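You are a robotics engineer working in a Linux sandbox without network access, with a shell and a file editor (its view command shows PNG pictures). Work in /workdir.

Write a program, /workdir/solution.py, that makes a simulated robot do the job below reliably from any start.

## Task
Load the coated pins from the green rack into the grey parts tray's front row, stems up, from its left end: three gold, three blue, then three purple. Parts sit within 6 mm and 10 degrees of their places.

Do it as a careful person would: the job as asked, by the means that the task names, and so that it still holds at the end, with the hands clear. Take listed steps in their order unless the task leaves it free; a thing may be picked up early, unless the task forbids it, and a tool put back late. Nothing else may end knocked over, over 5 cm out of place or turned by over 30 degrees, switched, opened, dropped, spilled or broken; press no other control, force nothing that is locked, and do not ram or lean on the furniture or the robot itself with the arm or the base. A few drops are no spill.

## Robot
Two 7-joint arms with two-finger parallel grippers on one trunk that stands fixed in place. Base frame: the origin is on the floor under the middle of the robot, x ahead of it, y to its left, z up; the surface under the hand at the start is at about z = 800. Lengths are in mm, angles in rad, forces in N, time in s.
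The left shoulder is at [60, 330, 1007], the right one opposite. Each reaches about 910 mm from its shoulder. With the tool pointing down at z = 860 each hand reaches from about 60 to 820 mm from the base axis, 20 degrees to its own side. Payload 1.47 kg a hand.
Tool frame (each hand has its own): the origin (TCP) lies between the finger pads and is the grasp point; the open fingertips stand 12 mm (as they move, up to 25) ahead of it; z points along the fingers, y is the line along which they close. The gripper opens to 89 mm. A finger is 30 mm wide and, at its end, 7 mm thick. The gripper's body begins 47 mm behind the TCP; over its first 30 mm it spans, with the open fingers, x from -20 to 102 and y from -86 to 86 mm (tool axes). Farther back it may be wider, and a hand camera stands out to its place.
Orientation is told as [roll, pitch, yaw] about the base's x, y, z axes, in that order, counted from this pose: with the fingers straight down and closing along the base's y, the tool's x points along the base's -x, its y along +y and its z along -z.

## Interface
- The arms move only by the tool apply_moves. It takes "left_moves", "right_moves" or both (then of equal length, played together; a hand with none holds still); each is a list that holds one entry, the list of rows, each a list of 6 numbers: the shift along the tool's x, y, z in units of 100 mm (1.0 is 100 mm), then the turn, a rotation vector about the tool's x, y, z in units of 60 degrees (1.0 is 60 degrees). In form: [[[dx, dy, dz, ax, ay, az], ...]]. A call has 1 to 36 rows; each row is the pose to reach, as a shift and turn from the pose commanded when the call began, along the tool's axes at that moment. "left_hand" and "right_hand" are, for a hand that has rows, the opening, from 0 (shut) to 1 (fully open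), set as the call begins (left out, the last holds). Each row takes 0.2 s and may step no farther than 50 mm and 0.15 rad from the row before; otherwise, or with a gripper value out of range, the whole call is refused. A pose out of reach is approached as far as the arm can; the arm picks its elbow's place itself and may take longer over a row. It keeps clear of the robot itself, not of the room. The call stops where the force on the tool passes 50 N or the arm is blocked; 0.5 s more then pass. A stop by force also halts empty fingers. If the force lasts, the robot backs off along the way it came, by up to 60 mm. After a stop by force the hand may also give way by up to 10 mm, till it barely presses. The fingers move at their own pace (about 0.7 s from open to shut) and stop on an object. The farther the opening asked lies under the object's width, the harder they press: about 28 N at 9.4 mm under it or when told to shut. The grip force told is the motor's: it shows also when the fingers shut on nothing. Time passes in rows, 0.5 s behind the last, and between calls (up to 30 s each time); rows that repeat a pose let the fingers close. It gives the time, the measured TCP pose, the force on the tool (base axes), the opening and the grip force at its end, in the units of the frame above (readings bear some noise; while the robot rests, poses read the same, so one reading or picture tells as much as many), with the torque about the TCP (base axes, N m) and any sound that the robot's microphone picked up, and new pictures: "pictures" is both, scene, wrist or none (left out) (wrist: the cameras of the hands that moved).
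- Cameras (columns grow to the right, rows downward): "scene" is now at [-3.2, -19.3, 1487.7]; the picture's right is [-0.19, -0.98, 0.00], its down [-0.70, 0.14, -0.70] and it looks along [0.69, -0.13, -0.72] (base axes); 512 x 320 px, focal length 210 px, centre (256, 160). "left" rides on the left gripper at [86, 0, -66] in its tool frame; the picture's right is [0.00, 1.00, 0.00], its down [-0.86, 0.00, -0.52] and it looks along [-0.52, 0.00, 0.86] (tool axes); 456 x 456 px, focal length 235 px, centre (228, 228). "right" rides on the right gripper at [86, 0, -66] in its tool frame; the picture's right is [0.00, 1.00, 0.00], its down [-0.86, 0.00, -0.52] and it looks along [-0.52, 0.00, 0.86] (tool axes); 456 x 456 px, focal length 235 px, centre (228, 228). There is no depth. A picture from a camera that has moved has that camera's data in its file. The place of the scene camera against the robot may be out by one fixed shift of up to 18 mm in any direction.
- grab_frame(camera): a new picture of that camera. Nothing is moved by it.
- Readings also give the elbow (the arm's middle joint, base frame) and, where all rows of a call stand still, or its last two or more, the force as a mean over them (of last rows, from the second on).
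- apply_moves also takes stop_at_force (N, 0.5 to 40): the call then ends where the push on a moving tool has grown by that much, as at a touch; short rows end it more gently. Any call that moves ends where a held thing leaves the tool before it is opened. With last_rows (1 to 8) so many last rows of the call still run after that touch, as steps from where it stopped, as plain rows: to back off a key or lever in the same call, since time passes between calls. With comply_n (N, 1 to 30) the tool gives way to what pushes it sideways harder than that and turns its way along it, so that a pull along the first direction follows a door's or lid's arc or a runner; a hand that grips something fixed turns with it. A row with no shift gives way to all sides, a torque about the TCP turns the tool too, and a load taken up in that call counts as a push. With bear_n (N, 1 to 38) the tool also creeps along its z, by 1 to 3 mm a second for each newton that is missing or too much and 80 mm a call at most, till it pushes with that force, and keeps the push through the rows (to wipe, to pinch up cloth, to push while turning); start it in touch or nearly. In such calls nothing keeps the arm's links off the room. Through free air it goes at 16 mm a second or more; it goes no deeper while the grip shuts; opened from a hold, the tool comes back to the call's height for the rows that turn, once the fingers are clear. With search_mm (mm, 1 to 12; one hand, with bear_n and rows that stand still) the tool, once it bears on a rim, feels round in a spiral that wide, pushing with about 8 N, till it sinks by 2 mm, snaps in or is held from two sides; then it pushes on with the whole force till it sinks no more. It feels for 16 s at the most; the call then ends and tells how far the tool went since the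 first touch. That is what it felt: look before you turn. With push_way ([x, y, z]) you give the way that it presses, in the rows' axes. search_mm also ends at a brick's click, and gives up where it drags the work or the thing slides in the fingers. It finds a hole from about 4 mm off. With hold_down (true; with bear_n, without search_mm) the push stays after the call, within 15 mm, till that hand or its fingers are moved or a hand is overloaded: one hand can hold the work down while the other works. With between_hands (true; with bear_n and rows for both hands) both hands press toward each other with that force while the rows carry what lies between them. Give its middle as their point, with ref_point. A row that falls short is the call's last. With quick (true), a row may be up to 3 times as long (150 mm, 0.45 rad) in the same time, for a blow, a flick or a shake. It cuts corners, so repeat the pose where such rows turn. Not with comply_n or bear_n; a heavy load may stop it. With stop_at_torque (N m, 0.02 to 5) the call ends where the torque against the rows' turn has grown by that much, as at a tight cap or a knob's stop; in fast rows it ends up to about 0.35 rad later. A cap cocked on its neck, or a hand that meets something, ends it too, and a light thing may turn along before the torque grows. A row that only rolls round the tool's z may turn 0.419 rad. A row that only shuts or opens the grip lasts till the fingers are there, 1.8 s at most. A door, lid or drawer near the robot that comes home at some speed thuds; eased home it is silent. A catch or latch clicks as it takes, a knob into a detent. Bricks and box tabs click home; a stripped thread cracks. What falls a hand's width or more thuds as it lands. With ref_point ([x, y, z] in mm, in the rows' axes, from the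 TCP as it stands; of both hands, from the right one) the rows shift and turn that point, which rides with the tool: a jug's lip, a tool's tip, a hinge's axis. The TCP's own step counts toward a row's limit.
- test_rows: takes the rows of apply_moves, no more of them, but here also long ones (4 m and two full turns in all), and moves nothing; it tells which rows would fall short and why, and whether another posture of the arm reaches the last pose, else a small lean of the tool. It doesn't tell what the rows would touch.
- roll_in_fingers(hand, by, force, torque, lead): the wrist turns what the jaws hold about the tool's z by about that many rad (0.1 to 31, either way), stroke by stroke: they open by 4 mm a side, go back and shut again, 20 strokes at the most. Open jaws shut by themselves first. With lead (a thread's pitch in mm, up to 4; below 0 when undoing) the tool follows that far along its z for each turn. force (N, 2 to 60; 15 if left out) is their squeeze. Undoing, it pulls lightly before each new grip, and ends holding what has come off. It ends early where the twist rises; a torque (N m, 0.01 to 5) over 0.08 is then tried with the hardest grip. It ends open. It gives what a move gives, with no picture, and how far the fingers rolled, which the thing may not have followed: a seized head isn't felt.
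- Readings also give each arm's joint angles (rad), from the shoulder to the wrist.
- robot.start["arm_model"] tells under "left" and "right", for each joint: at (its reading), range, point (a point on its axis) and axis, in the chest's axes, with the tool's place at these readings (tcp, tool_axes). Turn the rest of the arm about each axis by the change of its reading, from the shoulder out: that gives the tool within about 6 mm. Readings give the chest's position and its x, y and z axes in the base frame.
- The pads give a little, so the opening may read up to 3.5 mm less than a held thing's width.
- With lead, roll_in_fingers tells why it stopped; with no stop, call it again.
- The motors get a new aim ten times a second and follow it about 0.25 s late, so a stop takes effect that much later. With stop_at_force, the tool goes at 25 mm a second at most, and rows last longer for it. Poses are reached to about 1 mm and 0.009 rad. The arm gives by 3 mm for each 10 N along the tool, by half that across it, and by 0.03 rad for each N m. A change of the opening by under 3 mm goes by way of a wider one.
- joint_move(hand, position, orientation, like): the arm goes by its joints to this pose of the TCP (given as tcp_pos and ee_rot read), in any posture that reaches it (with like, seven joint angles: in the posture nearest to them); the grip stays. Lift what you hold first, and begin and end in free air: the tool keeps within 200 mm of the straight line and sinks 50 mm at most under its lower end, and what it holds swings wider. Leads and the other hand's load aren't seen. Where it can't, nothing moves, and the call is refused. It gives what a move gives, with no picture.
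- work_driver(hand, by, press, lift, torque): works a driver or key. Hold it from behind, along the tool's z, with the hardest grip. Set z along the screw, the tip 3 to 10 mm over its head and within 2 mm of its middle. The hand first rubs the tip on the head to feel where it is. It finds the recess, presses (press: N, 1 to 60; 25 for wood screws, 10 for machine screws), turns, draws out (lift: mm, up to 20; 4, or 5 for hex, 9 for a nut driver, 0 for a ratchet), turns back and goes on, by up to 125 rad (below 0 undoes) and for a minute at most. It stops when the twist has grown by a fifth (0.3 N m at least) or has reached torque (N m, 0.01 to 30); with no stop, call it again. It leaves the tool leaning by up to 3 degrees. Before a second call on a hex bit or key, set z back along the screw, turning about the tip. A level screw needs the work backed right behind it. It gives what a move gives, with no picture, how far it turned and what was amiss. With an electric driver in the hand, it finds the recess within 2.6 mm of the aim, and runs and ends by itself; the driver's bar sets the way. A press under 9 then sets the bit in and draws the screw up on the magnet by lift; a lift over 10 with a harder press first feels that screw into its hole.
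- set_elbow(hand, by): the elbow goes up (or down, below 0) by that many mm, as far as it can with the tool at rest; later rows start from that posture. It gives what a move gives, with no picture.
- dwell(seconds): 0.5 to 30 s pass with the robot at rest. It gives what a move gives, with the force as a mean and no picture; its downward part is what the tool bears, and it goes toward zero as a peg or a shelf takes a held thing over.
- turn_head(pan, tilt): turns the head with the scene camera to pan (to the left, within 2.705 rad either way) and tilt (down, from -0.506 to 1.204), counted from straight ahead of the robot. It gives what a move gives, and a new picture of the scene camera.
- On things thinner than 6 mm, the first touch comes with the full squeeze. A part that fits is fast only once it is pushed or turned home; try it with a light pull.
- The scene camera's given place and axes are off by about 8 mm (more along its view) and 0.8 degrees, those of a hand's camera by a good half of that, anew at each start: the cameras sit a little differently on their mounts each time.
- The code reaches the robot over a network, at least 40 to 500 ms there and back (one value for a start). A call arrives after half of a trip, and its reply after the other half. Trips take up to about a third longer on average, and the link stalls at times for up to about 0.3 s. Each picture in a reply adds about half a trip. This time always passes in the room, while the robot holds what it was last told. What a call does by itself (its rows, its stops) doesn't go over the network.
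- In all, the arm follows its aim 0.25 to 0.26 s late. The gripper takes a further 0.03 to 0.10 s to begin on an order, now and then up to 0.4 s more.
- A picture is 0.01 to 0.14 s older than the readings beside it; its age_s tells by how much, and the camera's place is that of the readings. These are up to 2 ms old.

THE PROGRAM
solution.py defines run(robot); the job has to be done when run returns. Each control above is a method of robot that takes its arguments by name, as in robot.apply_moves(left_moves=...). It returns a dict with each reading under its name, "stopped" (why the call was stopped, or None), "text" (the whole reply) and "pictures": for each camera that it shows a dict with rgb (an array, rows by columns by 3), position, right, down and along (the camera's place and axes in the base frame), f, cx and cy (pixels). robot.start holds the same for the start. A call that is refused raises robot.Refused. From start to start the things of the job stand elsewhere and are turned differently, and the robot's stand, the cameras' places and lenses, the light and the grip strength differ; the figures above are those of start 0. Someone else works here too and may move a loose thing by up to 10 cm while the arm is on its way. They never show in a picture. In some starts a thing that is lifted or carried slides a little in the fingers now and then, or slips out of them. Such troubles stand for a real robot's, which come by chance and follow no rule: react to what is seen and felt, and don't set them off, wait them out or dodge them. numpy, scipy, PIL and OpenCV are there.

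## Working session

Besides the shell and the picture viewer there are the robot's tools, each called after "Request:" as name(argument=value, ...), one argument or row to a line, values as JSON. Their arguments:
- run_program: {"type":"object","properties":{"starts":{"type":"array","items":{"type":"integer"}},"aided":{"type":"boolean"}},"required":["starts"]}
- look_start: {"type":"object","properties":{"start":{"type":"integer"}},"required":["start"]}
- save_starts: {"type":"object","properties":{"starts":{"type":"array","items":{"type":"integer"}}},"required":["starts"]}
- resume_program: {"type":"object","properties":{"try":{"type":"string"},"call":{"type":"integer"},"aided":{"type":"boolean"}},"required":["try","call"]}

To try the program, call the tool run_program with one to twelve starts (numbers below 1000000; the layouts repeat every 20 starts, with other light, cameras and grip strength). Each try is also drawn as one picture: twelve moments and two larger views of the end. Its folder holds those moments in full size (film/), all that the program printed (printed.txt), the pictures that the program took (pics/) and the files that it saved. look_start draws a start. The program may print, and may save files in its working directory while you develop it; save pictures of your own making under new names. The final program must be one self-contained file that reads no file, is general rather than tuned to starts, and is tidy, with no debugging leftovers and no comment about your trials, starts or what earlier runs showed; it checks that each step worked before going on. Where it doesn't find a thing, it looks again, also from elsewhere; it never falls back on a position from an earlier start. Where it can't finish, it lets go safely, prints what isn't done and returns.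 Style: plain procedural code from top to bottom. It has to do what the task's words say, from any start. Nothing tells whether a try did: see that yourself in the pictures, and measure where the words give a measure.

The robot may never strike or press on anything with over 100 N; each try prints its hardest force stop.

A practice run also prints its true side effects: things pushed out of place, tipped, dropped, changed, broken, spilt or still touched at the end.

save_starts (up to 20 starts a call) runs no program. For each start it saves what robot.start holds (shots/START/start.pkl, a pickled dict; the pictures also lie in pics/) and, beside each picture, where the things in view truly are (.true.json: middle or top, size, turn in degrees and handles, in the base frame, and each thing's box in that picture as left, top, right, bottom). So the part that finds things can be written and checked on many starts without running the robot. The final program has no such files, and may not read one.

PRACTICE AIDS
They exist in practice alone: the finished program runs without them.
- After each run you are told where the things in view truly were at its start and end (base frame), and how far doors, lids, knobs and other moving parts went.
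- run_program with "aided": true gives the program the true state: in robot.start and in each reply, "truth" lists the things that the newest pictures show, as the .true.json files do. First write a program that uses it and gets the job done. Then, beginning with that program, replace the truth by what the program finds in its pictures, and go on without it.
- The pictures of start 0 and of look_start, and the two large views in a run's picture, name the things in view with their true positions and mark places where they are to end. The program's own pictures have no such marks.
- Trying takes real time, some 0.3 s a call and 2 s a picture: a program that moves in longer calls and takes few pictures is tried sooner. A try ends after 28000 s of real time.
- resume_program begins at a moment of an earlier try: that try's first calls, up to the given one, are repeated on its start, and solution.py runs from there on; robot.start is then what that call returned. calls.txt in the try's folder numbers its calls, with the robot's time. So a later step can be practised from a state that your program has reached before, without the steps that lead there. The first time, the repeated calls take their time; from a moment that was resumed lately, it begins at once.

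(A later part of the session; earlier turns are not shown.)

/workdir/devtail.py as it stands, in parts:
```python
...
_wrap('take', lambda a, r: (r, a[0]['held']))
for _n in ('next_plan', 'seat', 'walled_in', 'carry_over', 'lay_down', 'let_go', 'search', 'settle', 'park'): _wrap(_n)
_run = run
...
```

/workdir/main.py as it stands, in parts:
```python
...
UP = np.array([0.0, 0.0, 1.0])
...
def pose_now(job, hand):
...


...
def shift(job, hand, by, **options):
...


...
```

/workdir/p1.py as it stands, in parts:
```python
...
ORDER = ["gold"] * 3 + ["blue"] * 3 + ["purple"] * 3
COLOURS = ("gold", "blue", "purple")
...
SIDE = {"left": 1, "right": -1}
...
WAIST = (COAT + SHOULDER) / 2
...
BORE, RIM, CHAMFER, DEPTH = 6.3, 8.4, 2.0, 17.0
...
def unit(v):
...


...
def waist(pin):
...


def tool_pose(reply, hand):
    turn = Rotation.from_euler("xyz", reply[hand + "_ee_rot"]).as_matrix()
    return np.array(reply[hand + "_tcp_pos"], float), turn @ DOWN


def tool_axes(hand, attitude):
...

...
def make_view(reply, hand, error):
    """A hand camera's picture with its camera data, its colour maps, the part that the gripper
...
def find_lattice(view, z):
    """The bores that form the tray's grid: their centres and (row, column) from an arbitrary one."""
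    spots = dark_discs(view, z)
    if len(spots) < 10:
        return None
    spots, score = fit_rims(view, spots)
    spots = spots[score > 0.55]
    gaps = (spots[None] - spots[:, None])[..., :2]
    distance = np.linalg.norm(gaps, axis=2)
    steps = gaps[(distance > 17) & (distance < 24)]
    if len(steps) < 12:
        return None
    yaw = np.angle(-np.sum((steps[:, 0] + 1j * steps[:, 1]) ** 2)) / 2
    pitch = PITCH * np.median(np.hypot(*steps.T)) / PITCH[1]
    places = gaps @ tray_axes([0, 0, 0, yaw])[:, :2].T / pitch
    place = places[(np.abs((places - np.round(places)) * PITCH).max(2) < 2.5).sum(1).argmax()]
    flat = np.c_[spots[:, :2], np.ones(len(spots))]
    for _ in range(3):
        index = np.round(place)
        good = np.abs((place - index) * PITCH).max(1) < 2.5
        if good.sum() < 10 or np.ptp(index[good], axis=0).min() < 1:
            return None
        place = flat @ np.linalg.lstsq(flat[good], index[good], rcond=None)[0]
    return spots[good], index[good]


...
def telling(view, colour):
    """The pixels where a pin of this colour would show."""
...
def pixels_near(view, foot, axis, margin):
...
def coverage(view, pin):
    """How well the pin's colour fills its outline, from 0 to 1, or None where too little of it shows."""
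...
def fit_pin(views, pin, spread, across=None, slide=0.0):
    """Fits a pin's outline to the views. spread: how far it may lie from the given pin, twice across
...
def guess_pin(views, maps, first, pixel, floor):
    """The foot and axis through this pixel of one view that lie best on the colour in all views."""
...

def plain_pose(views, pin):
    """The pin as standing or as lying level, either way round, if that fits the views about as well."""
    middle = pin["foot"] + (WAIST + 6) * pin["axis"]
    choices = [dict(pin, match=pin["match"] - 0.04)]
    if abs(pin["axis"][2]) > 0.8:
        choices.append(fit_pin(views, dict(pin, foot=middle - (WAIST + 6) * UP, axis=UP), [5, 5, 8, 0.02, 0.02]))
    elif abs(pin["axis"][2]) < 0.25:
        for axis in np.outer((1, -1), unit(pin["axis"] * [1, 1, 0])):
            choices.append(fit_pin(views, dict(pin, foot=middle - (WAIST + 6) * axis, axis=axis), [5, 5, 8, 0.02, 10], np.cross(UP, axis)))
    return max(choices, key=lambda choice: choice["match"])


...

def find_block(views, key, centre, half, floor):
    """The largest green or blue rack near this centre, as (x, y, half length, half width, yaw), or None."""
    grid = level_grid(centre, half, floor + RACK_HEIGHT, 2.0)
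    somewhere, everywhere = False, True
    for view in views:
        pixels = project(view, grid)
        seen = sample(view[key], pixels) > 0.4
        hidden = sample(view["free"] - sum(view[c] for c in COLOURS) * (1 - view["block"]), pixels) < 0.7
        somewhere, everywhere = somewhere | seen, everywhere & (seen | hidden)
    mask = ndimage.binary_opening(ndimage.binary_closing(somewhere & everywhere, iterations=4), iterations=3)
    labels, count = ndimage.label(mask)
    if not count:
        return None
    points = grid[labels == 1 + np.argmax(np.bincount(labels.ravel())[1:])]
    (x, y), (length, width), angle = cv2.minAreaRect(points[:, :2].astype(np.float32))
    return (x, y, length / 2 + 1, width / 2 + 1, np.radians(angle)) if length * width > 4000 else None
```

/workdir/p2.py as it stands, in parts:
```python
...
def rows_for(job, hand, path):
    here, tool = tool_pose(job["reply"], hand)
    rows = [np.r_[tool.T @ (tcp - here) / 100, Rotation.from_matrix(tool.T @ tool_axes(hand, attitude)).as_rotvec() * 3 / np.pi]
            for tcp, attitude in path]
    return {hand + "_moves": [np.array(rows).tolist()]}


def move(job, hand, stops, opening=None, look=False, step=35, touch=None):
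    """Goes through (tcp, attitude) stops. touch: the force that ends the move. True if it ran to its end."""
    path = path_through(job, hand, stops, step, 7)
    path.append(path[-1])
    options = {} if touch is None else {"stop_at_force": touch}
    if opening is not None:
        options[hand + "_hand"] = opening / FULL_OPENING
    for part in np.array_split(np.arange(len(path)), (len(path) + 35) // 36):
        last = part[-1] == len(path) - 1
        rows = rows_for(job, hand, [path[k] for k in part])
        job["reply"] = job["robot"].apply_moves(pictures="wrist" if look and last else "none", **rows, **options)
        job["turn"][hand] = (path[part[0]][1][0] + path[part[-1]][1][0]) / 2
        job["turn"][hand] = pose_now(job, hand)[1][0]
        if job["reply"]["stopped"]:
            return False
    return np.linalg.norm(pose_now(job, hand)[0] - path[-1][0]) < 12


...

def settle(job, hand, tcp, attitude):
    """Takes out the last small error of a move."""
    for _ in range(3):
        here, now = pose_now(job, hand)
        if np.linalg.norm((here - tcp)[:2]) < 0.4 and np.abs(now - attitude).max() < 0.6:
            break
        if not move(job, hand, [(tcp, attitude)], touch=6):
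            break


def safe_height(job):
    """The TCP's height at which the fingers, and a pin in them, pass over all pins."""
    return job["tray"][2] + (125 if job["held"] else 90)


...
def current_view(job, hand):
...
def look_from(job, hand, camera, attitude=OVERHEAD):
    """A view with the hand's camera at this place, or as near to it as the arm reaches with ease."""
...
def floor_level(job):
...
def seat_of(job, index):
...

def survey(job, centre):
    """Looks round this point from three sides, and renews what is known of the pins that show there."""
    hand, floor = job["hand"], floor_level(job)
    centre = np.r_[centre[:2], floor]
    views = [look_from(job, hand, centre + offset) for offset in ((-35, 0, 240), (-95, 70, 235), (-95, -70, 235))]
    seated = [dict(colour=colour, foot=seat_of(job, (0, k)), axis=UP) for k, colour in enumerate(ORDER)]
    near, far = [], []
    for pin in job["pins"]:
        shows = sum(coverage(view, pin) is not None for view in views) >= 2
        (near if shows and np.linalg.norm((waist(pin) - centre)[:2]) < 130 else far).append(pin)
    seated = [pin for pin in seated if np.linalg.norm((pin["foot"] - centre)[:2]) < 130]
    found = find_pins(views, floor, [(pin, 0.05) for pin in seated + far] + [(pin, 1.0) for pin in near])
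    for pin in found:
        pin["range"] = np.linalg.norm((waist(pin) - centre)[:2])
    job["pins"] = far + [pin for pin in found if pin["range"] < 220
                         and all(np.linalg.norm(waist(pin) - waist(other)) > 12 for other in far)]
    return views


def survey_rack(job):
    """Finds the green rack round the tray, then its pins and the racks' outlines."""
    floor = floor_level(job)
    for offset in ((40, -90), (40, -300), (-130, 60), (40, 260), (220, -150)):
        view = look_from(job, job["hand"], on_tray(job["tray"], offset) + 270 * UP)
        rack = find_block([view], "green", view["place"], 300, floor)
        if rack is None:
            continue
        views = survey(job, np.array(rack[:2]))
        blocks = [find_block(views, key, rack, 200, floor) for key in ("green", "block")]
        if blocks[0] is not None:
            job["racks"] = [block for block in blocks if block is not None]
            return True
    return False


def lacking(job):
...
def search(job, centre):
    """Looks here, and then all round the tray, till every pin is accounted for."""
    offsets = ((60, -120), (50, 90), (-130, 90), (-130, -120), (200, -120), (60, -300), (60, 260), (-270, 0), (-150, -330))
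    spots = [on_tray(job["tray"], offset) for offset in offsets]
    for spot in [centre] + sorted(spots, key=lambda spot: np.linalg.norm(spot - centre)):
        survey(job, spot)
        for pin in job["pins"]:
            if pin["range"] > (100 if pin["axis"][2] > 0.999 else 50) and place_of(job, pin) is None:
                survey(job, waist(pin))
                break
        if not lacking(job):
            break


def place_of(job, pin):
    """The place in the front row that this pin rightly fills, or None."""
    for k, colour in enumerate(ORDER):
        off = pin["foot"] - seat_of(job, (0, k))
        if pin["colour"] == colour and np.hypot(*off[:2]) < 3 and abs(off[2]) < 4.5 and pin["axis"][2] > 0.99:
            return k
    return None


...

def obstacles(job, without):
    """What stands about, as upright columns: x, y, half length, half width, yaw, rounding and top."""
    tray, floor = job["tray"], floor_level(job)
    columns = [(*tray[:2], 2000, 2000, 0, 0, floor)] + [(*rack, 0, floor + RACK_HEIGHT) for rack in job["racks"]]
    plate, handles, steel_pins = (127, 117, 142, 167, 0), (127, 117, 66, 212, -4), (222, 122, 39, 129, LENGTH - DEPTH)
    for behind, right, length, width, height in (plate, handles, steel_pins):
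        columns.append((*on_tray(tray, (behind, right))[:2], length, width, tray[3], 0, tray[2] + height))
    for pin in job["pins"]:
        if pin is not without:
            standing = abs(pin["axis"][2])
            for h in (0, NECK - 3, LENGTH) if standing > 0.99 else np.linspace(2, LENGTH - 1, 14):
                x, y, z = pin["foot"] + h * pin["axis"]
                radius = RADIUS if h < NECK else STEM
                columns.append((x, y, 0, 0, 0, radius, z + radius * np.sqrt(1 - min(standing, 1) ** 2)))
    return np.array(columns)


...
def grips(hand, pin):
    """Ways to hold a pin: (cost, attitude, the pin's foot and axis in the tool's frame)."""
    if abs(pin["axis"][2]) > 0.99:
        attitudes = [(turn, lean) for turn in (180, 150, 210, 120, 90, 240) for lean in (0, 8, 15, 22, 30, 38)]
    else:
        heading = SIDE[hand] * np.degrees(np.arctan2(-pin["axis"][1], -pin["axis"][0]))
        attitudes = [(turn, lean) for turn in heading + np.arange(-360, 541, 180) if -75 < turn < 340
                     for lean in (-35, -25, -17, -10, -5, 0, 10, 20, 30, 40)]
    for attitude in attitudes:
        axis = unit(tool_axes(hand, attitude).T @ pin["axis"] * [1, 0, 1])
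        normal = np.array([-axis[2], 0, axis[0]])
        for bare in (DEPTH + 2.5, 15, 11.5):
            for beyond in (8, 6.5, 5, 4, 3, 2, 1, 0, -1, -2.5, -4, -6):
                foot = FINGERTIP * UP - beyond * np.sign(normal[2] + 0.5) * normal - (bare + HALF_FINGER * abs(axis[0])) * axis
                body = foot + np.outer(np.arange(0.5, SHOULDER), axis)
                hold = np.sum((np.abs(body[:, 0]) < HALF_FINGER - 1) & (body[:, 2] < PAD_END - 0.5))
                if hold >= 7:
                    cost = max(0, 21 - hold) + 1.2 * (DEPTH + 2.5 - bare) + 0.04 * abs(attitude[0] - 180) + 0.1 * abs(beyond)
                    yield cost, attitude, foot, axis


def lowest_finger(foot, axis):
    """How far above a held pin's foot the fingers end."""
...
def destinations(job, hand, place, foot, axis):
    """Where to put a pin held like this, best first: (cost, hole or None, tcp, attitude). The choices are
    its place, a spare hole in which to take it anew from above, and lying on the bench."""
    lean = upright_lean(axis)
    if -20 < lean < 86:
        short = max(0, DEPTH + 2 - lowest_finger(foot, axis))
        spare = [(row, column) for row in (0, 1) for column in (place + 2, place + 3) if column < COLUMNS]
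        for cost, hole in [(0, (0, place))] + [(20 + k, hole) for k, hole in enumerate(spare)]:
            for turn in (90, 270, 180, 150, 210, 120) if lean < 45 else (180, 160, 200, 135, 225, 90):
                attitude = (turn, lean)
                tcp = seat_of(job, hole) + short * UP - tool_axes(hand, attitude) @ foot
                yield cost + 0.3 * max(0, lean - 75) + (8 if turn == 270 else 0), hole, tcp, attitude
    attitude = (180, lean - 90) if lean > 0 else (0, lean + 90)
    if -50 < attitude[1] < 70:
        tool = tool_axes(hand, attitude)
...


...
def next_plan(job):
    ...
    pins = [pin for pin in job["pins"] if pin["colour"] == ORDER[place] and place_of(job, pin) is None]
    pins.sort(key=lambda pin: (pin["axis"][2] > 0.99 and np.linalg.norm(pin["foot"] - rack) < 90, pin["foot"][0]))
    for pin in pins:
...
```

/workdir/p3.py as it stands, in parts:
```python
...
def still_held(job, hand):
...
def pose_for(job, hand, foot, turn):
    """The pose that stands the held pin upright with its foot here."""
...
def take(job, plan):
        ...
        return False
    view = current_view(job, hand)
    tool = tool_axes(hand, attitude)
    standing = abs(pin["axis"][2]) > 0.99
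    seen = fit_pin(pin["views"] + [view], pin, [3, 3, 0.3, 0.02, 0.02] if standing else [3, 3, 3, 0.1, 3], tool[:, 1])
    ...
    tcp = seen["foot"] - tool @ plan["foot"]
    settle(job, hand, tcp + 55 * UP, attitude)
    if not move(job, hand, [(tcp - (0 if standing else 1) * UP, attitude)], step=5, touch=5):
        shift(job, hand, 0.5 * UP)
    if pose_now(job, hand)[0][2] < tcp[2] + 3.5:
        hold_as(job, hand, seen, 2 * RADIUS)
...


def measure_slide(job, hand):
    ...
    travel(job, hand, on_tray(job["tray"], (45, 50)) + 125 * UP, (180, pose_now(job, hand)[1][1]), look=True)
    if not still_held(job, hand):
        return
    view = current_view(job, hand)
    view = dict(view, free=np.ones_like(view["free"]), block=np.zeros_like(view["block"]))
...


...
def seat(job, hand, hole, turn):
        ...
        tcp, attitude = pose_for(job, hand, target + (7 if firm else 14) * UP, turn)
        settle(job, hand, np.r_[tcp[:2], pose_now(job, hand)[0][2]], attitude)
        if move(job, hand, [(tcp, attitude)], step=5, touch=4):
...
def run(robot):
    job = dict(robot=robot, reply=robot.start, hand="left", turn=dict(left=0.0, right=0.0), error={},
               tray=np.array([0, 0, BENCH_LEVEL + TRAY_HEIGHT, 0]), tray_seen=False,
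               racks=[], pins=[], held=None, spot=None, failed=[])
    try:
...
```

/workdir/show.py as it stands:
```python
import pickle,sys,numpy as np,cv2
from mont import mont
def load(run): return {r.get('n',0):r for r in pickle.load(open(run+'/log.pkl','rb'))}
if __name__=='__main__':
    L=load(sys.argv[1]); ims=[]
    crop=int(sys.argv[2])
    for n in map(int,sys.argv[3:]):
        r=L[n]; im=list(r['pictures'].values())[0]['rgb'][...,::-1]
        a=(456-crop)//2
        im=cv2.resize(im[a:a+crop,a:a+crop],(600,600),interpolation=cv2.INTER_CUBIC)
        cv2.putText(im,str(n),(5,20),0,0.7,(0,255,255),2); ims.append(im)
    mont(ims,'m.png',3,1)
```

```bash
cd /workdir && cat > lg.sh <<'E'
# usage: lg.sh run from to   (call numbers)
awk -v a=$2 -v b=$3 '/^[0-9]/{n=$1} n>=a&&n<=b' $1/out.txt | grep -v "settle\|< let_go\|< park\|< carry_over \[" | sed 's/the force on the tool changed by as much as//; s/stopped in row/STOP/; s/(right hand)://; s/(left hand)://; s/ cpu [0-9.]*$//; s/, /,/g' | cut -c1-${4:-260}
E
sh lg.sh runs/010_start8 14 135
```

```text
15 take r t 59.5 [546.8,22.9,908.0] F [0.1,-0.3,0.7] op 20.3 0.1  
19 take r t 66.0 [546.9,21.9,852.9] F [-0.1,0.5,0.4] op 20.3 0.0  
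20 take r t 67.2 [546.9,21.8,852.7] F [-1.2,-0.8,-0.8] op 12.0 28.5  
21 take r t 69.0 [547.4,21.7,875.2] F [0.3,0.3,-1.0] op 12.0 27.3  
  < take (True {colour=gold width=12.0 foot=[-1.6,0.0,44.3] axis=[-0.0,0.0,-1.0]})
22 seat/carry_over r t 73.7 [531.1,-138.7,930.6] F [-0.5,-0.7,-0.6] op 12.0 27.6  
26 put/seat r t 79.1 [531.6,-139.7,891.9] F [0.3,-0.7,-1.3] op 12.0 28.0  
30 put/seat r t 83.8 [531.7,-138.2,881.7] F [-0.8,-0.1,0.0] op 12.0 28.0 STOP 6    
31 seat/walled_in r t 84.8 [531.7,-138.6,885.4] F [0.1,-0.4,-0.5] op 12.0 28.4  
32 seat/walled_in r t 86.8 [535.2,-138.6,884.9] F [0.2,-0.3,0.0] op 12.0 28.2  
  < walled_in False
33 put/seat r t 87.7 [534.9,-139.2,893.4] F [0.6,0.0,-0.8] op 12.0 28.2  
37 put/seat r t 91.6 [532.0,-138.6,892.7] F [0.0,0.0,-0.9] op 12.0 28.1  
41 put/seat r t 96.2 [532.0,-139.3,882.4] F [-0.9,-0.2,0.6] op 12.0 28.1 STOP 6    
42 seat/walled_in r t 97.2 [532.1,-139.6,885.3] F [0.2,0.0,0.1] op 12.0 28.1  
43 seat/walled_in r t 99.0 [535.8,-139.9,885.0] F [-0.3,-0.2,-1.6] op 12.0 27.5  
  < walled_in False
44 put/seat r t 100.0 [535.4,-139.6,893.0] F [-0.3,-0.4,-0.1] op 12.0 28.0  
48 put/seat r t 103.8 [532.4,-139.8,892.7] F [-0.4,0.0,-1.0] op 12.0 28.1  
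52 put/seat r t 108.4 [532.0,-138.4,882.7] F [-1.2,-0.6,0.7] op 12.0 28.6 STOP 6    
53 seat/walled_in r t 109.4 [532.1,-138.5,885.4] F [0.1,0.5,-0.4] op 12.0 27.7  
54 seat/walled_in r t 111.1 [535.7,-138.7,885.8] F [0.5,0.6,-0.1] op 12.0 28.2  
  < walled_in False
55 put/seat r t 112.1 [535.4,-139.0,894.4] F [0.2,-0.4,-1.3] op 12.0 27.9  
59 put/seat r t 116.0 [530.8,-137.0,893.2] F [0.2,0.2,-0.4] op 12.0 28.0  
63 put/seat r t 120.6 [532.5,-137.1,882.8] F [-0.6,-2.3,0.2] op 12.0 27.9 STOP 6    
64 seat/walled_in r t 121.5 [531.5,-136.2,885.9] F [-0.3,0.1,-0.4] op 12.0 27.8  
65 seat/walled_in r t 123.5 [535.5,-136.8,886.0] F [0.8,-0.2,-1.2] op 12.0 28.4  
  < walled_in False
66 put/seat r t 124.5 [536.0,-136.6,894.7] F [-0.6,0.0,-1.2] op 12.0 28.0  
69 put/seat r t 127.6 [531.6,-142.3,893.3] F [-0.6,-0.6,-0.7] op 12.0 27.9  
72 put/seat r t 131.3 [531.6,-140.7,882.7] F [0.2,3.0,0.6] op 12.0 28.1 STOP 6    
73 seat/walled_in r t 132.2 [531.4,-142.8,886.0] F [-0.1,-0.7,0.2] op 12.0 28.0  
74 seat/walled_in r t 134.0 [535.0,-142.9,885.4] F [-0.2,-0.2,0.1] op 12.0 28.2  
  < walled_in False
75 put/seat r t 135.0 [535.8,-141.9,893.8] F [-0.1,-1.2,0.8] op 12.0 27.7  
79 put/seat r t 139.0 [531.7,-133.9,891.9] F [-0.1,-0.1,-0.3] op 12.0 28.3  
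80 put/seat r t 140.5 [530.7,-133.7,884.8] F [-0.4,-0.9,1.8] op 12.0 27.8 STOP 5    
81 seat/walled_in r t 141.4 [530.9,-134.4,888.0] F [0.4,-0.5,-0.6] op 11.5 28.7  
82 seat/walled_in r t 143.5 [534.6,-134.6,887.5] F [0.9,-0.3,-0.2] op 11.5 27.6  
  < walled_in False
83 put/seat r t 144.4 [534.0,-134.6,896.2] F [-0.2,0.6,-0.3] op 11.5 27.6  
87 put/seat r t 148.6 [531.3,-144.6,891.5] F [0.3,-0.3,0.0] op 11.5 28.4  
91 put/seat r t 152.9 [531.7,-144.2,885.8] F [0.8,-0.3,0.4] op 11.5 27.8 STOP 4    
92 seat/walled_in r t 153.9 [531.5,-144.3,888.7] F [0.6,0.9,-0.4] op 11.5 27.7  
93 seat/walled_in r t 155.9 [535.6,-144.4,888.1] F [0.3,0.9,-1.6] op 11.5 27.6  
  < walled_in False
94 put/seat r t 156.8 [535.0,-143.3,896.5] F [-0.4,-0.3,-0.9] op 11.5 28.4  
  < seat False
95 put/lay_down r t 161.2 [361.8,-145.8,888.7] F [-0.5,0.4,0.3] op 0.0 20.5 STOP 19  the held thing left the tool; the commanded (heard)
96 lay_down/let_go r t 162.4 [362.0,-145.5,889.6] F [0.0,-0.3,-0.3] op 20.3 0.1  
97 lay_down/let_go r t 164.1 [362.3,-145.4,939.8] F [0.6,0.1,0.7] op 20.3 0.0  
  < lay_down [361.8,-145.8,888.7]
  < put (False 0.8)
98 locate_tray r t 166.3 [501.2,-210.5,990.7] F [-0.4,0.5,0.0] op 20.3 0.1  
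  < locate_tray (True [531.9,-141.1,841.2] 1.18)
99 survey_rack r t 169.0 [529.6,-50.7,1010.3] F [-0.6,-0.3,-0.6] op 20.3 0.1  
100 survey_rack/survey r t 170.8 [536.0,4.2,941.8] F [-0.7,0.2,0.4] op 20.3 0.0  
101 survey_rack/survey r t 172.7 [475.9,72.7,935.7] F [0.1,-0.7,-0.1] op 20.3 0.1  
102 survey_rack/survey r t 174.8 [477.2,-66.6,936.3] F [0.1,-0.2,0.0] op 20.3 0.2  
  < survey g[681.1,21.9,841.8]0.94 g[613.3,21.9,841.7]0.91 b[647.2,21.9,841.6]0.96 b[579.2,21.7,842.0]0.95 b[545.5,-12.1,841.7]0.93 p[647.2,-12.1,841.6]0.84 p[613.3,-12.2,841.8]0.82 p[579.4,-12.3,841.9]0.80
  < survey_rack (True ((612.9 3.45 35.0 85.0 1.57) (615.9 121.45 63.0 38.0 1.57)))
103 search/survey r t 183.8 [285.7,-145.7,940.5] F [0.5,1.4,-0.3] op 20.3 0.0  
104 search/survey r t 185.6 [225.4,-76.0,936.6] F [-0.7,-0.2,0.7] op 20.3 0.1  
105 search/survey r t 187.8 [225.1,-214.6,936.7] F [-0.3,-0.9,0.5] op 20.3 0.1  
  < survey g[681.1,21.9,841.8]0.94 g[613.3,21.9,841.7]0.91 b[647.2,21.9,841.6]0.96 b[579.2,21.7,842.0]0.95 b[545.5,-12.1,841.7]0.93 p[647.2,-12.1,841.6]0.84 p[613.3,-12.2,841.8]0.82 p[579.4,-12.3,841.9]0.80 g[431.4,-147.2,806.6][99.8,-6.7,-0.0]0.77
106 search/survey r t 192.5 [356.5,-147.8,940.5] F [0.4,0.2,-0.5] op 20.3 0.0  
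107 search/survey r t 194.3 [295.4,-77.0,936.0] F [-0.3,-0.1,-0.7] op 20.3 0.1  
108 search/survey r t 196.6 [296.0,-218.4,936.1] F [0.7,-0.3,-0.8] op 20.3 0.1  
  < survey g[681.1,21.9,841.8]0.94 g[613.3,21.9,841.7]0.91 b[647.2,21.9,841.6]0.96 b[579.2,21.7,842.0]0.95 b[545.5,-12.1,841.7]0.93 p[647.2,-12.1,841.6]0.84 p[613.3,-12.2,841.8]0.82 p[579.4,-12.3,841.9]0.80 g[429.0,-147.5,806.6][99.8,-6.7,-0.0]0.86
  < search None
  < next_plan {cost=11.45 hand=right place=0 foot=[-34.6,0.0,24.5] tcp=[433.0,-147.8,828.0] attitude=(183.85 -5) goal={cost=3.0 hole=(0 0) tcp=[510.5,-141.1,860.8] attitude=(180 85.0)}}
110 take r t 205.3 [433.2,-147.9,884.2] F [-0.2,0.4,-0.2] op 20.3 0.0  
114 take r t 211.9 [431.8,-146.9,827.2] F [-0.2,-0.2,-0.4] op 20.3 0.1  
115 take r t 213.5 [431.0,-146.9,827.4] F [-0.5,0.1,0.1] op 11.9 28.2  
116 take r t 215.2 [430.9,-147.4,849.6] F [-0.4,-0.2,0.4] op 11.9 27.5  
  < take (True {colour=gold width=12.0 foot=[-34.6,0.0,23.1] axis=[1.0,0.0,-0.1]})
117 seat/carry_over r t 220.0 [512.9,-140.5,922.5] F [-0.6,-0.3,-0.3] op 11.9 27.9  
121 put/seat r t 225.3 [512.3,-141.6,885.0] F [0.0,0.6,-0.1] op 11.9 27.6  
122 put/seat r t 227.0 [512.3,-141.0,876.6] F [-0.2,-1.1,-0.1] op 11.9 26.9 STOP 5    
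123 seat/walled_in r t 228.1 [512.3,-140.9,879.4] F [0.0,0.7,0.0] op 11.9 27.8  
124 seat/walled_in r t 229.8 [512.9,-144.8,879.5] F [0.3,0.5,-1.0] op 11.9 27.7  
  < walled_in False
125 put/seat r t 230.8 [512.8,-144.9,887.0] F [-0.5,-0.3,-1.0] op 11.9 28.5  
127 put/seat r t 232.7 [511.5,-141.3,884.9] F [-0.9,-0.3,-0.5] op 11.9 28.0  
129 put/seat r t 235.3 [512.1,-142.2,876.3] F [-1.2,-0.1,-1.0] op 11.9 27.9 STOP 5    
130 seat/walled_in r t 236.3 [512.4,-142.1,879.0] F [-0.4,0.1,-0.5] op 11.9 27.9  
131 seat/walled_in r t 238.3 [512.2,-145.8,879.2] F [0.0,-0.2,-0.2] op 11.9 28.3  
  < walled_in False
132 put/seat r t 239.2 [512.2,-145.7,887.3] F [-0.3,-0.2,-0.3] op 11.9 27.8  
134 put/seat r t 241.2 [512.2,-141.0,884.9] F [0.6,0.5,-1.0] op 11.9 27.9  
```

```bash
cd /workdir && grep -n "stop_at_force\|comply\|bear" aided_v1.py; sh lg.sh runs/010_start8 135 330 | grep -v "walled_in\|survey" | awk '{print}' | grep -E "STOP|<|take" | cut -c1-200; python3 - <<'E'
import json
d=json.load(open('/workdir/shots/9/pics/000_left.true.json')) if __import__('os').path.exists('/workdir/shots/9/pics/000_left.true.json') else None
print(str(d)[:700])
E
```

```text
148:        move(job,h,[(tcp(f,a),a)],stop_at_force=6,tag='down',look=True)
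161:        move(job,h,[(tcp(g-1.5*UP,b),b)],stop_at_force=6,step=4,tag='insert',look=True)
137 put/seat r t 244.8 [512.4,-141.7,876.3] F [-0.6,-0.7,-0.2] op 11.9 28.1 STOP 6    
145 put/seat r t 254.3 [515.0,-141.9,877.1] F [-1.1,0.9,1.2] op 11.9 27.7 STOP 5    
  < seat True
  < put (True 0.9)
  < next_plan {cost=1.43 hand=right place=1 foot=[4.0,0.0,44.0] tcp=[609.3,21.9,853.2] attitude=(180 0) goal={cost=0.0 hole=(0 1) tcp=[532.3,-165.4,868.2] attitude=(90 -0.0)}}
161 take r t 276.6 [608.5,22.1,907.9] F [0.4,-0.4,-0.7] op 19.8 0.1  
165 take r t 283.0 [608.4,21.6,851.8] F [-0.5,0.1,0.0] op 19.8 0.3  
166 take r t 284.2 [608.5,21.5,852.1] F [-0.1,-0.3,-1.0] op 11.9 27.9  
167 take r t 285.9 [608.6,21.6,874.7] F [-0.8,0.2,0.2] op 11.9 28.0  
  < take (True {colour=gold width=12.0 foot=[4.9,-0.0,42.8] axis=[-0.0,-0.0,-1.0]})
175 put/seat r t 299.5 [532.0,-166.3,881.4] F [-1.5,0.3,-0.1] op 11.6 27.6 STOP 5    
  < seat True
  < put (True 0.88)
  < next_plan {cost=8.28 hand=right place=2 foot=[-0.5,0.0,46.2] tcp=[675.2,21.9,855.1] attitude=(180 8) goal={cost=0.46 hole=(0 2) tcp=[532.7,-187.6,870.1] attitude=(90 8.0)}}
187 take r t 319.6 [675.4,22.0,910.1] F [-0.3,0.1,-0.7] op 19.4 0.2  
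188 take r t 323.1 [675.6,21.6,855.5] F [-0.5,-0.4,-0.1] op 19.4 0.1  
189 take r t 324.4 [675.7,21.5,855.8] F [-0.1,0.3,0.8] op 11.8 27.6  
190 take r t 326.2 [676.4,22.2,877.8] F [-0.3,-0.7,0.2] op 11.8 27.9  
  < take (True {colour=gold width=12.0 foot=[-1.2,-0.0,46.6] axis=[0.1,0.0,-1.0]})
198 put/seat r t 340.9 [533.0,-187.0,885.6] F [-0.7,-0.1,0.0] op 11.8 27.7 STOP 5    
209 put/seat r t 353.2 [532.9,-186.0,885.7] F [0.1,-0.7,0.2] op 11.8 27.9 STOP 5    
218 put/seat r t 364.5 [532.3,-187.1,870.7] F [-1.0,-0.5,-0.1] op 11.8 27.2 STOP 10   
  < seat True
  < put (True 0.88)
  < next_plan {cost=1.4 hand=right place=3 foot=[4.0,0.0,44.0] tcp=[541.5,-12.1,853.2] attitude=(180 0) goal={cost=0.0 hole=(0 3) tcp=[533.2,-206.0,868.2] attitude=(90 0.0)}}
223 take r t 374.9 [541.8,-10.8,907.3] F [0.0,0.2,0.1] op 19.5 0.1  
225 take r t 379.3 [541.3,-12.5,852.5] F [0.4,0.1,0.1] op 19.5 0.0  
226 take r t 380.5 [541.3,-12.6,852.7] F [-0.8,-0.9,-0.2] op 12.0 28.1  
227 take r t 382.2 [540.9,-12.5,874.1] F [0.8,0.2,-0.6] op 12.0 27.9  
  < take (True {colour=blue width=12.0 foot=[4.3,-0.0,43.6] axis=[0.0,0.0,-1.0]})
233 put/seat r t 393.9 [532.7,-205.9,882.3] F [-0.8,-0.3,0.3] op 12.0 27.9 STOP 6    
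242 put/seat r t 404.3 [533.0,-206.6,882.7] F [-0.1,0.4,0.4] op 12.0 27.7 STOP 5    
250 put/seat r t 413.6 [532.4,-206.0,881.9] F [0.1,0.5,0.2] op 12.0 28.2 STOP 6    
259 put/seat r t 424.0 [532.7,-204.6,882.0] F [-0.4,-0.5,-0.3] op 12.0 28.2 STOP 6    
269 put/seat r t 435.3 [532.8,-207.2,882.4] F [-0.3,2.1,0.7] op 12.0 28.2 STOP 6    
277 put/seat r t 444.5 [533.2,-199.8,884.9] F [0.6,0.3,0.2] op 12.0 27.7 STOP 4    
288 put/seat r t 456.9 [533.0,-209.8,884.7] F [0.7,0.8,0.6] op 12.0 27.6 STOP 5    
  < seat False
293 put/lay_down r t 467.8 [361.3,-144.3,844.7] F [0.5,0.1,1.1] op 12.0 28.0 STOP 10   
  < lay_down [361.3,-144.3,844.7]
  < put (False 0.88)
  < locate_tray (True [531.9,-141.0,841.2] 1.18)
  < search None
  < next_plan {cost=1.4 hand=right place=3 foot=[4.0,0.0,44.0] tcp=[361.8,-143.1,844.6] attitude=(180 0) goal={cost=0.0 hole=(0 3) tcp=[533.2,-205.9,868.2] attitude=(90 -0.0)}}
308 take r t 510.7 [362.8,-143.9,900.2] F [0.3,-0.9,-0.7] op 19.8 0.1  
310 take r t 515.1 [362.5,-142.2,844.6] F [0.9,0.7,-1.2] op 19.8 0.0  
311 take r t 516.3 [362.5,-142.3,844.5] F [-0.7,-0.9,-1.3] op 11.9 27.7  
312 take r t 518.0 [362.3,-142.5,866.4] F [-0.2,0.6,-1.0] op 11.9 28.0  
  < take (True {colour=blue width=12.0 foot=[3.1,0.0,43.9] axis=[0.0,0.0,-1.0]})
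318 put/seat r t 529.0 [532.7,-204.7,892.7] F [-0.3,-0.3,0.2] op 11.9 28.3 STOP 3    
327 put/seat r t 540.2 [532.6,-205.2,878.7] F [0.0,1.6,0.4] op 11.9 27.8 STOP 9    
  < seat True
  < put (True 0.92)
  < next_plan {cost=1.4 hand=right place=4 foot=[4.0,0.0,44.0] tcp=[575.2,21.9,853.6] attitude=(180 0) goal={cost=0.0 hole=(0 4) tcp=[533.6,-226.2,868.2] attitude=(90 0.0)}}
{'time_s': 0.0, 'things': [{'name': 'coated pin', 'centre': [612.0, 171.0, 840.0], 'size': [12.0, 12.0, 65.0], 'yaw': -90.0, 'tilt': 0, 'foot_top_z': [808.0, 873.0], 'box': [222, 287, 228, 309]}, {'name': 'coated pin', 'centre': [544.0, 171.0, 840.0], 'size': [12.0, 12.0, 65.0], 'yaw': -90.0, 'tilt': 0, 'foot_top_z': [808.0, 873.0], 'box': [221, 260, 228, 282]}, {'name': 'coated pin', 'centre': [680.0, 171.0, 840.0], 'size': [12.0, 12.0, 65.0], 'yaw': -90.0, 'tilt': 0, 'foot_top_z': [808.0, 873.0], 'box': [223, 310, 229, 332]}, {'name': 'coated pin', 'centre': [578.0, 171.0, 840.0], 'size': [12.0, 12.0, 65.0], 'yaw': -90.0, 'tilt': 0, 'foot_top_z': [808.0, 873.0], 'box': [222, 274, 228, 296]
```

```bash
cd /workdir && sed -n '12,34p' runs/010_start8/calls.txt | cut -c1-160; cat > exp1.py <<'E'


def run(robot):
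    job = dict(robot=robot, reply=robot.start, turn=dict(left=0.0, right=90.0))
    h = 'right'
    def say(t):
        r = job['reply']; p, a = pose_now(job, h)
        pins = [(x['centre'], x['tilt']) for x in r.get('truth', []) if x['name'] == 'coated pin' and x['centre'][1] < -100] if isinstance(r.get('truth'), list) else r.get('truth') and ''
        print(t, p.round(1), a.round(1), r[h + '_wrist_force'], r[h + '_moment'], r[h+'_opening'], (r['stopped'] or '')[:30], pins)
    say('start')
    shift(job, h, -7 * UP, step=3, look=True); say('a')
    for k in range(10):
        job['reply'] = robot.apply_moves(right_moves=[[[0, 0, 0.01, 0, 0, 0]] + [[0, 0, 0.01, 0, 0, 0]] * 3], pictures='wrist'); say(k)
E
cat main.py exp1.py > solution.py
```

```text
12 47.0 s apply_moves
13 49.2 s apply_moves
14 57.4 s test_rows
15 59.5 s apply_moves
16 61.0 s apply_moves
17 62.1 s apply_moves
18 63.1 s apply_moves
19 66.0 s apply_moves
20 67.2 s apply_moves
21 69.0 s apply_moves
22 73.7 s apply_moves
23 74.8 s apply_moves
24 75.8 s apply_moves
25 76.8 s apply_moves
26 79.1 s apply_moves
27 80.1 s apply_moves
28 81.1 s apply_moves
29 82.0 s apply_moves
30 83.8 s apply_moves
31 84.8 s apply_moves
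32 86.8 s apply_moves
33 87.7 s apply_moves
34 88.7 s apply_moves
```

Request:
resume_program(
  try="runs/010_start8",
  call=29,
  aided=true,
)

```text
start 8: the program ran to its end; ended at 97 s after 11 calls; force stops 0; side effects: coated gold is still touched; picture: runs/011_start8/film.png
truly, at the start (base frame, mm): coated pin middle [612.0, 21.0, 840.0], turned -90.0 degrees; coated pin middle [544.0, 21.0, 840.0], turned -90.0 degrees; coated pin middle [680.0, 21.0, 840.0], turned -90.0 degrees; coated pin middle [578.0, 21.0, 840.0], turned -90.0 degrees; coated pin middle [646.0, 21.0, 840.0], turned -90.0 degrees; coated pin middle [544.0, -13.0, 840.0], turned -90.0 degrees; coated pin middle [578.0, -13.0, 840.0], turned -90.0 degrees; coated pin middle [646.0, -13.0, 840.0], turned -90.0 degrees; coated pin middle [612.0, -13.0, 840.0], turned -90.0 degrees; pin rack middle [615.0, 120.0, 812.0], turned -90.0 degrees; infeed rack middle [612.0, 4.0, 812.0], turned -90.0 degrees; parts tray middle [660.0, -256.0, 820.0], turned -89.0 degrees
truly, at the end (base frame, mm): coated pin middle [612.0, 21.0, 840.0], turned -90.0 degrees; coated pin middle [532.0, -141.0, 863.0], turned -8.0 degrees; coated pin middle [680.0, 21.0, 840.0], turned -90.0 degrees; coated pin middle [578.0, 21.0, 840.0], turned -90.0 degrees; coated pin middle [646.0, 21.0, 840.0], turned -90.0 degrees; coated pin middle [544.0, -13.0, 840.0], turned -90.0 degrees; coated pin middle [578.0, -13.0, 840.0], turned -90.0 degrees; coated pin middle [612.0, -13.0, 840.0], turned -90.0 degrees; infeed rack middle [612.0, 4.0, 812.0], turned -90.0 degrees; parts tray middle [660.0, -256.0, 820.0], turned -89.0 degrees; scorched pin middle [722.0, -138.0,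 855.0], turned -33.0 degrees; steel pin middle [722.0, -159.0, 855.0], turned 4.0 degrees; steel pin middle [722.0, -179.0, 855.0], turned 41.0 degrees; steel pin middle [723.0, -199.0, 855.0], turned 78.0 degrees; steel pin middle [723.0, -220.0, 855.0], turned 115.0 degrees; steel pin middle [723.0, -240.0, 855.0], turned 152.0 degrees
start [ 531.8 -139.2  892.3] [89.8 -0.2] [-0.3, -0.7, -0.2] [-0.01, -0.04, -0.02] 11.8  [([532.0, -142.0, 880.0], 0)]
a [ 532.6 -138.9  885.7] [89.8 -0.2] [-0.4, 0.7, -0.3] [0.02, -0.01, -0.02] 11.8  [([533.0, -142.0, 873.0], 0)]
0 [ 531.9 -139.   884.5] [89.8 -0.2] [-0.9, 0.7, 0.2] [0.01, -0.02, 0.06] 11.8  [([532.0, -142.0, 872.0], 0)]
1 [ 531.8 -138.8  883.3] [89.8 -0.2] [0.3, -0.2, 0.2] [-0.01, 0.03, 0.02] 11.8  [([532.0, -142.0, 871.0], 0)]
2 [ 532.  -138.6  882.3] [89.8 -0.2] [-0.7, 0.2, 0.0] [-0.01, 0.01, 0.03] 11.8  [([532.0, -142.0, 870.0], 0)]
3 [ 531.8 -138.7  881. ] [89.8 -0.2] [0.3, 0.2, -0.7] [0.03, -0.01, -0.01] 11.8  [([532.0, -142.0, 868.0], 0)]
4 [ 532.  -138.6  881. ] [89.8 -0.2] [-2.8, -0.3, -0.5] [0.03, 0.1, -0.03] 11.8  [([532.0, -142.0, 868.0], 0)]
5 [ 531.7 -138.5  878.9] [89.8 -0.2] [-2.5, -0.1, 0.5] [-0.02, 0.14, -0.03] 11.8  [([532.0, -141.0, 867.0], 0)]
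6 [ 531.7 -138.5  878.7] [89.8 -0.2] [-2.6, 0.0, 0.5] [-0.04, 0.11, -0.03] 11.8  [([532.0, -141.0, 867.0], 0)]
7 [ 531.6 -138.5  878.1] [89.8 -0.2] [-2.9, 0.2, 1.5] [0.0, 0.13, 0.0] 11.8  [([532.0, -141.0, 866.0], 0)]
8 [ 531.7 -138.3  876.9] [89.8 -0.2] [-3.5, -0.4, 0.7] [-0.03, 0.08, -0.01] 11.8  [([532.0, -141.0, 864.0], 0)]
9 [ 531.5 -138.4  875.7] [89.8 -0.2] [-2.9, 0.6, 0.2] [0.0, 0.09, -0.04] 11.8  [([532.0, -141.0, 863.0], 0)]
```

```bash
cd /workdir && python3 - <<'E'
from show import load
L=load('runs/010_start8'); print(L[30]['stopped']); print(L[95]['stopped']); print([k for k in L[95] if not k.startswith(('left','right'))]); print(L[95]['text'][-600:])
import main; print(len(main.GRIPPER))
E
python3 - <<'E'
p1=open('/workdir/p1.py').read(); p2=open('/workdir/p2.py').read(); p3=open('/workdir/p3.py').read()
old=p1[p1.index('def plain_pose'):p1.index('def find_block')]
new='''def without(views, pins):
    """The views less the pixels that these pins cover."""
    views = [dict(view, free=view["free"].copy()) for view in views]
    for view in views:
        for pin in pins:
            pixels = pixels_near(view, pin["foot"], pin["axis"], 1.5)
            view["free"][pixels[:, 1], pixels[:, 0]] = 0
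    return views


def best_pose(views, pin):
    """Fits a roughly known pin either way round. It counts as standing or as lying level if that
    fits about as well."""
    def along(pin, axis):
        return dict(pin, foot=pin["foot"] + (WAIST + 6) * (pin["axis"] - axis), axis=axis)

    choices = []
    for way in (1, -1):
        free = fit_pin(views, along(pin, way * pin["axis"]), [10, 10, 10, 30, 30])
        choices.append(dict(free, match=free["match"] - 0.04))
        if free["axis"][2] > 0.8:
            choices.append(fit_pin(views, along(free, UP), [5, 5, 8, 0.02, 0.02]))
        elif abs(free["axis"][2]) < 0.25:
            level = unit(free["axis"] * [1, 1, 0])
            choices.append(fit_pin(views, along(free, level), [5, 5, 8, 0.02, 10], np.cross(UP, level)))
    return max(choices, key=lambda choice: choice["match"])


def find_pins(views, floor, expected):
    """The coated pins that show in at least two views: those expected that are there, then any others.
    expected: pairs of a pin and how far it may lie from there."""
    def is_new(pin):
        return pin["match"] > 0.6 and all(np.linalg.norm(waist(other) - waist(pin)) > 10 for other in pins)

    pins, rest = [], views
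    for pin, play in expected:
        pin = fit_pin(rest, pin, [play, play, 2 * play, 0.02, 0.02])
        if is_new(pin):
            pins.append(pin)
            rest = without(rest, [pin])
    confirmed = len(pins)
    for colour in COLOURS:
        untried = np.ones((len(views),) + views[0]["free"].shape, np.uint8)
        for _ in range(10):
            maps = [(cv2.GaussianBlur(view[colour], (0, 0), 1.2), telling(view, colour)) for view in rest]
            thick = [cv2.distanceTransform((view[colour] * shown > 0.5) * mask, cv2.DIST_L2, 5)
                     * (view["place"][2] - floor - 35) / view["f"] for view, (_, shown), mask in zip(rest, maps, untried)]
            n = int(np.argmax([t.max() for t in thick]))
            if thick[n].max() < 3.5:
                break
            smooth = cv2.GaussianBlur(thick[n], (0, 0), 2) * (thick[n] > 0.8 * thick[n].max())
            v, u = np.unravel_index(smooth.argmax(), smooth.shape)
            cv2.circle(untried[n], (int(u), int(v)), 9, 0, -1)
            foot, axis = guess_pin(rest, maps, rest[n], (u, v), floor)
            pin = best_pose(rest, dict(colour=colour, foot=foot, axis=axis))
            if is_new(pin):
                pins.append(pin)
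                rest = without(rest, [pin])
    for k, pin in enumerate(pins):
        own = without(views, pins[:k] + pins[k + 1:])
        pins[k] = dict(pin if k < confirmed or stands(pin) else best_pose(own, pin), views=own)
    return [pin for pin in pins if pin["match"] > 0.6]


'''
p1=p1.replace(old,new)
p1=p1.replace('''def tool_pose(reply''','''def stands(pin):
    return pin["axis"][2] > 0.99


def tool_pose(reply''')

# moving
p2=p2.replace('''    here, tool = tool_pose(job["reply"], hand)
    rows = [''','''    here, tool = job["aim"][hand]
    rows = [''')
p2=p2.replace('''def move(job, hand, stops''','''def note_aim(job, hand, tcp, attitude):
    """Keeps track of the commanded pose, round which the reached poses scatter. A stop resets it."""
    here, tool = tool_pose(job["reply"], hand)
    aimed = tool_axes(hand, attitude)
    share = 1.0 if job["reply"]["stopped"] or np.linalg.norm(here - tcp) > 3.5 else 0.3
    turn = Rotation.from_matrix(tool @ aimed.T).as_rotvec()
    job["aim"][hand] = tcp + share * (here - tcp), Rotation.from_rotvec(share * turn).as_matrix() @ aimed


def move(job, hand, stops''')
p2=p2.replace('''        job["turn"][hand] = pose_now(job, hand)[1][0]
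''','''        job["turn"][hand] = pose_now(job, hand)[1][0]
        note_aim(job, hand, *path[part[-1]])
''')
old=p2[p2.index('def settle'):p2.index('def safe_height')]
p2=p2.replace(old,'')
old=p2[p2.index('def survey(job'):p2.index('def survey_rack')]
new='''def survey(job, centre):
    """Looks round this point from three sides. Renews what is known of the pins that show there,
    unless they were seen from nearer by."""
    def distance(pin):
        return np.linalg.norm((waist(pin) - centre)[:2])

    hand, floor = job["hand"], floor_level(job)
    centre = np.r_[centre[:2], floor]
    views = [look_from(job, hand, centre + offset) for offset in ((-35, 0, 240), (-95, 70, 235), (-95, -70, 235))]
    seated = [dict(colour=colour, foot=seat_of(job, (0, k)), axis=UP) for k, colour in enumerate(ORDER)]
    near, far = [], []
    for pin in job["pins"]:
        shows = distance(pin) < 30 or sum(coverage(view, pin) is not None for view in views) >= 2
        limit = 130 if place_of(job, pin) is not None else pin["range"] + 10
        (near if shows and distance(pin) < limit else far).append(pin)
    fixed = far + [pin for pin in seated if distance(pin) < 130]
    found = find_pins(views, floor, [(pin, 0.05) for pin in fixed] + [(pin, 1.0) for pin in near if stands(pin)])
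    job["pins"] = far + [dict(pin, range=distance(pin)) for pin in found if distance(pin) < 220
                         and all(np.linalg.norm(waist(pin) - waist(other)) > 12 for other in far)]
    return views


'''
p2=p2.replace(old,new)
old=p2[p2.index('        for pin in job["pins"]:\n            if pin["range"] >'):p2.index('        if not lacking(job):\n            break')]
new='''        for _ in range(3):
            doubtful = [pin for pin in job["pins"] if pin["range"] > (100 if stands(pin) else 45) and place_of(job, pin) is None]
            if doubtful:
                survey(job, waist(doubtful[0]))
'''
p2=p2.replace(old,new)
p2=p2.replace('''abs(off[2]) < 4.5 and pin["axis"][2] > 0.99''','''abs(off[2]) < 4.5 and stands(pin)''')
p2=p2.replace('def obstacles(job, without)','def obstacles(job, but)').replace('if pin is not without:','if pin is not but:')
p2=p2.replace('''        for bare in (DEPTH + 2.5, 15, 11.5):''','''        for bare in (DEPTH + 2.5, 15, 11.5, 24, 28, 32) + (() if stands(pin) else (4, -4, -12, -18)):''')
p2=p2.replace('''1.2 * (DEPTH + 2.5 - bare)''','''1.2 * np.clip(DEPTH + 2.5 - bare, 0, 10)''')
p2=p2.replace('''    if -20 < lean < 86:''','''    if -20 < lean < 86 and lowest_finger(foot, axis) > 11:''')
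p2=p2.replace('''(pin["axis"][2] > 0.99 and np.linalg.norm''','''(stands(pin) and np.linalg.norm''')

p3=p3.replace('''    view = current_view(job, hand)
    tool = tool_axes(hand, attitude)
''','''    view, = without([current_view(job, hand)], [other for other in job["pins"] if other is not pin])
    tool = tool_axes(hand, attitude)
''')
p3=p3.replace('''    settle(job, hand, tcp + 55 * UP, attitude)
    if not move(job, hand, [(tcp - (0 if standing else 1) * UP, attitude)], step=5, touch=5):
        shift(job, hand, 0.5 * UP)
''','''    move(job, hand, [(tcp + 55 * UP, attitude), (tcp - (0 if standing else 1) * UP, attitude)], step=5, touch=5)
''')
old=p3[p3.index('        settle(job, hand, np.r_[tcp[:2]'):p3.index('        if not still_held(job, hand):\n            return False\n        push')]
new='''        if move(job, hand, [(np.r_[tcp[:2], pose_now(job, hand)[0][2]], attitude), (tcp, attitude)], step=5, touch=4):
            depth = min(DEPTH + 1.5, lowest_finger(job["held"]["foot"], job["held"]["axis"]) - 1)
            move(job, hand, [pose_for(job, hand, target - depth * UP, turn)], step=2, touch=12 if firm else 7)
'''
p3=p3.replace(old,new)
p3=p3.replace('''turn=dict(left=0.0, right=0.0), error={},
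''','''turn=dict(left=0.0, right=0.0), error={},
               aim={hand: tool_pose(robot.start, hand) for hand in SIDE},
''')
for n,s in (('p1',p1),('p2',p2),('p3',p3)): open('/workdir/'+n+'.py','w').write(s)
d=open('/workdir/devtail.py').read().replace("'settle', ","")
open('/workdir/devtail.py','w').write(d)
E
grep -n settle p?.py; sh build.sh devtail.py
cat > t_sv.py <<'E'
import sys,re,time,numpy as np
from main import *
from show import load
run=sys.argv[1]; L=load(run); txt=open(run+'/out.txt').read()
m=re.search(r'< calibrate \(True (\[.*?\]) \{(\w+)=(\[.*?\])',txt); tray=np.r_[eval(m[1]),np.radians(1.1)]; h=m[2]; err=np.array(eval(m[3]))
job=dict(tray=tray)
for n in map(int,sys.argv[2:]):
    views=[make_view(L[k],h,err) for k in (n,n+1,n+2)]
    c=views[0]['place']+[35,0,0]
    seated=[dict(colour=colour, foot=seat_of(job, (0, k)), axis=UP) for k, colour in enumerate(ORDER)]
    t=time.process_time()
    pins=find_pins(views,tray[2]-40,[(p,0.05) for p in seated if np.linalg.norm((p['foot']-c)[:2])<130])
    print(n,round(time.process_time()-t,1),' '.join(p['colour'][0]+str((p['foot']+32.5*p['axis']).round(1))+('' if stands(p) else str((p['axis']*100).round()))+'%.2f'%p['match'] for p in pins))
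E
python3 t_sv.py runs/010_start9 64 67 81 96 115; python3 t_sv.py runs/009_start0 11
```

```text
stopped in row 6 (right hand): the force on the tool changed by as much as was asked; the commanded pose now lies on the row's line, as far along as the tool got
stopped in row 19 (right hand): the held thing left the tool; the commanded pose is now the measured one
['stopped', 'text', 'time_s', 'chest position', 'chest axes', 'head pan, tilt', 'heard', 'stopped in row 19 (right hand)', 'pictures', 'tag', 'n', 'cmd', 'args']
 [361.8, -145.8, 888.7]
right_ee_rot: [0.005, -0.002, -3.14]
right_wrist_force: [-0.5, 0.4, 0.3]
right_moment: [0.0, 0.0, -0.01]
right_opening: 0.0
right_gripper_force: 20.5
right_joint angles: [0.059, -0.314, 0.483, 2.566, 0.185, 0.867, 0.401]
right_elbow: [13.8, -305.9, 1299.1]
right joints allow a turn about the tool's z of: [3.316, -3.665]
chest position: [0.1, -0.2, 1007.0]
chest axes: [[1.0, 0.0, 0.0001], [0.0, 1.0, 0.0], [-0.0001, 0.0, 1.0]]
head pan, tilt: [-0.07, 0.817]
heard: thud
stopped in row 19 (right hand): the held thing left the tool; the commanded pose is now the measured one
7282
64 15.6 g[532.3   6.  858.5][ -5. -94.  33.]0.76 b[646.2 171.3 840.8]0.97 b[578.2 171.1 841.1]0.96 b[544.5 137.5 839.9]0.93 p[646.3 137.3 840.6]0.82 p[612.4 137.2 840.7]0.81 p[578.4 137.2 840.6]0.79
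67 11.2 g[531.3   8.6 855.7]0.82 g[531.5 -11.7 855.6]0.86 g[527.2 -32.5 846.4][-82. -58.   0.]0.95 b[543.8 136.7 841.9]0.96 p[611.6 136.9 842.6][59. 74. 32.]0.73 p[578.3 137.5 840.3]0.85
81 18.1 g[531.2   8.7 855.7]0.84 g[531.5 -11.7 855.5]0.85 g[526.9 -32.2 846.4][-82. -58.   0.]0.94 b[543.7 137.  841.6]0.96 p[578.1 137.5 840.4]0.85 p[611.  136.  842.7][-16. -22.  96.]0.87
96 14.4 g[531.2   8.6 855.7]0.86 g[531.4 -11.7 855.5]0.86 g[527.  -32.6 846.3][-81. -59.   0.]0.94 b[544.  137.3 840.9]0.96 p[578.4 137.7 839.8]0.85 p[613.9 139.8 838.9][60. 80. -0.]0.82
115 13.2 g[531.3   8.7 855.8]0.84 g[531.5 -11.7 855.6]0.86 g[527.2 -32.5 846.5][-81. -59.   0.]0.94 b[543.8 137.  841.7]0.96 p[578.3 137.5 840.5]0.85 p[613.8 139.8 839.3][59. 80. -0.]0.83
11 13.8 g[678.8  20.8 842. ]0.90 g[610.6  20.9 841.7]0.89 g[542.6  20.8 840.9]0.89 b[644.8  20.9 841.5]0.93 b[576.6  20.6 841.7]0.93 b[542.9 -13.3 840.7]0.91 p[644.8 -13.2 841.3]0.78 p[610.9 -13.3 841.4]0.77 p[576.9 -13.4 841.2]0.73
```

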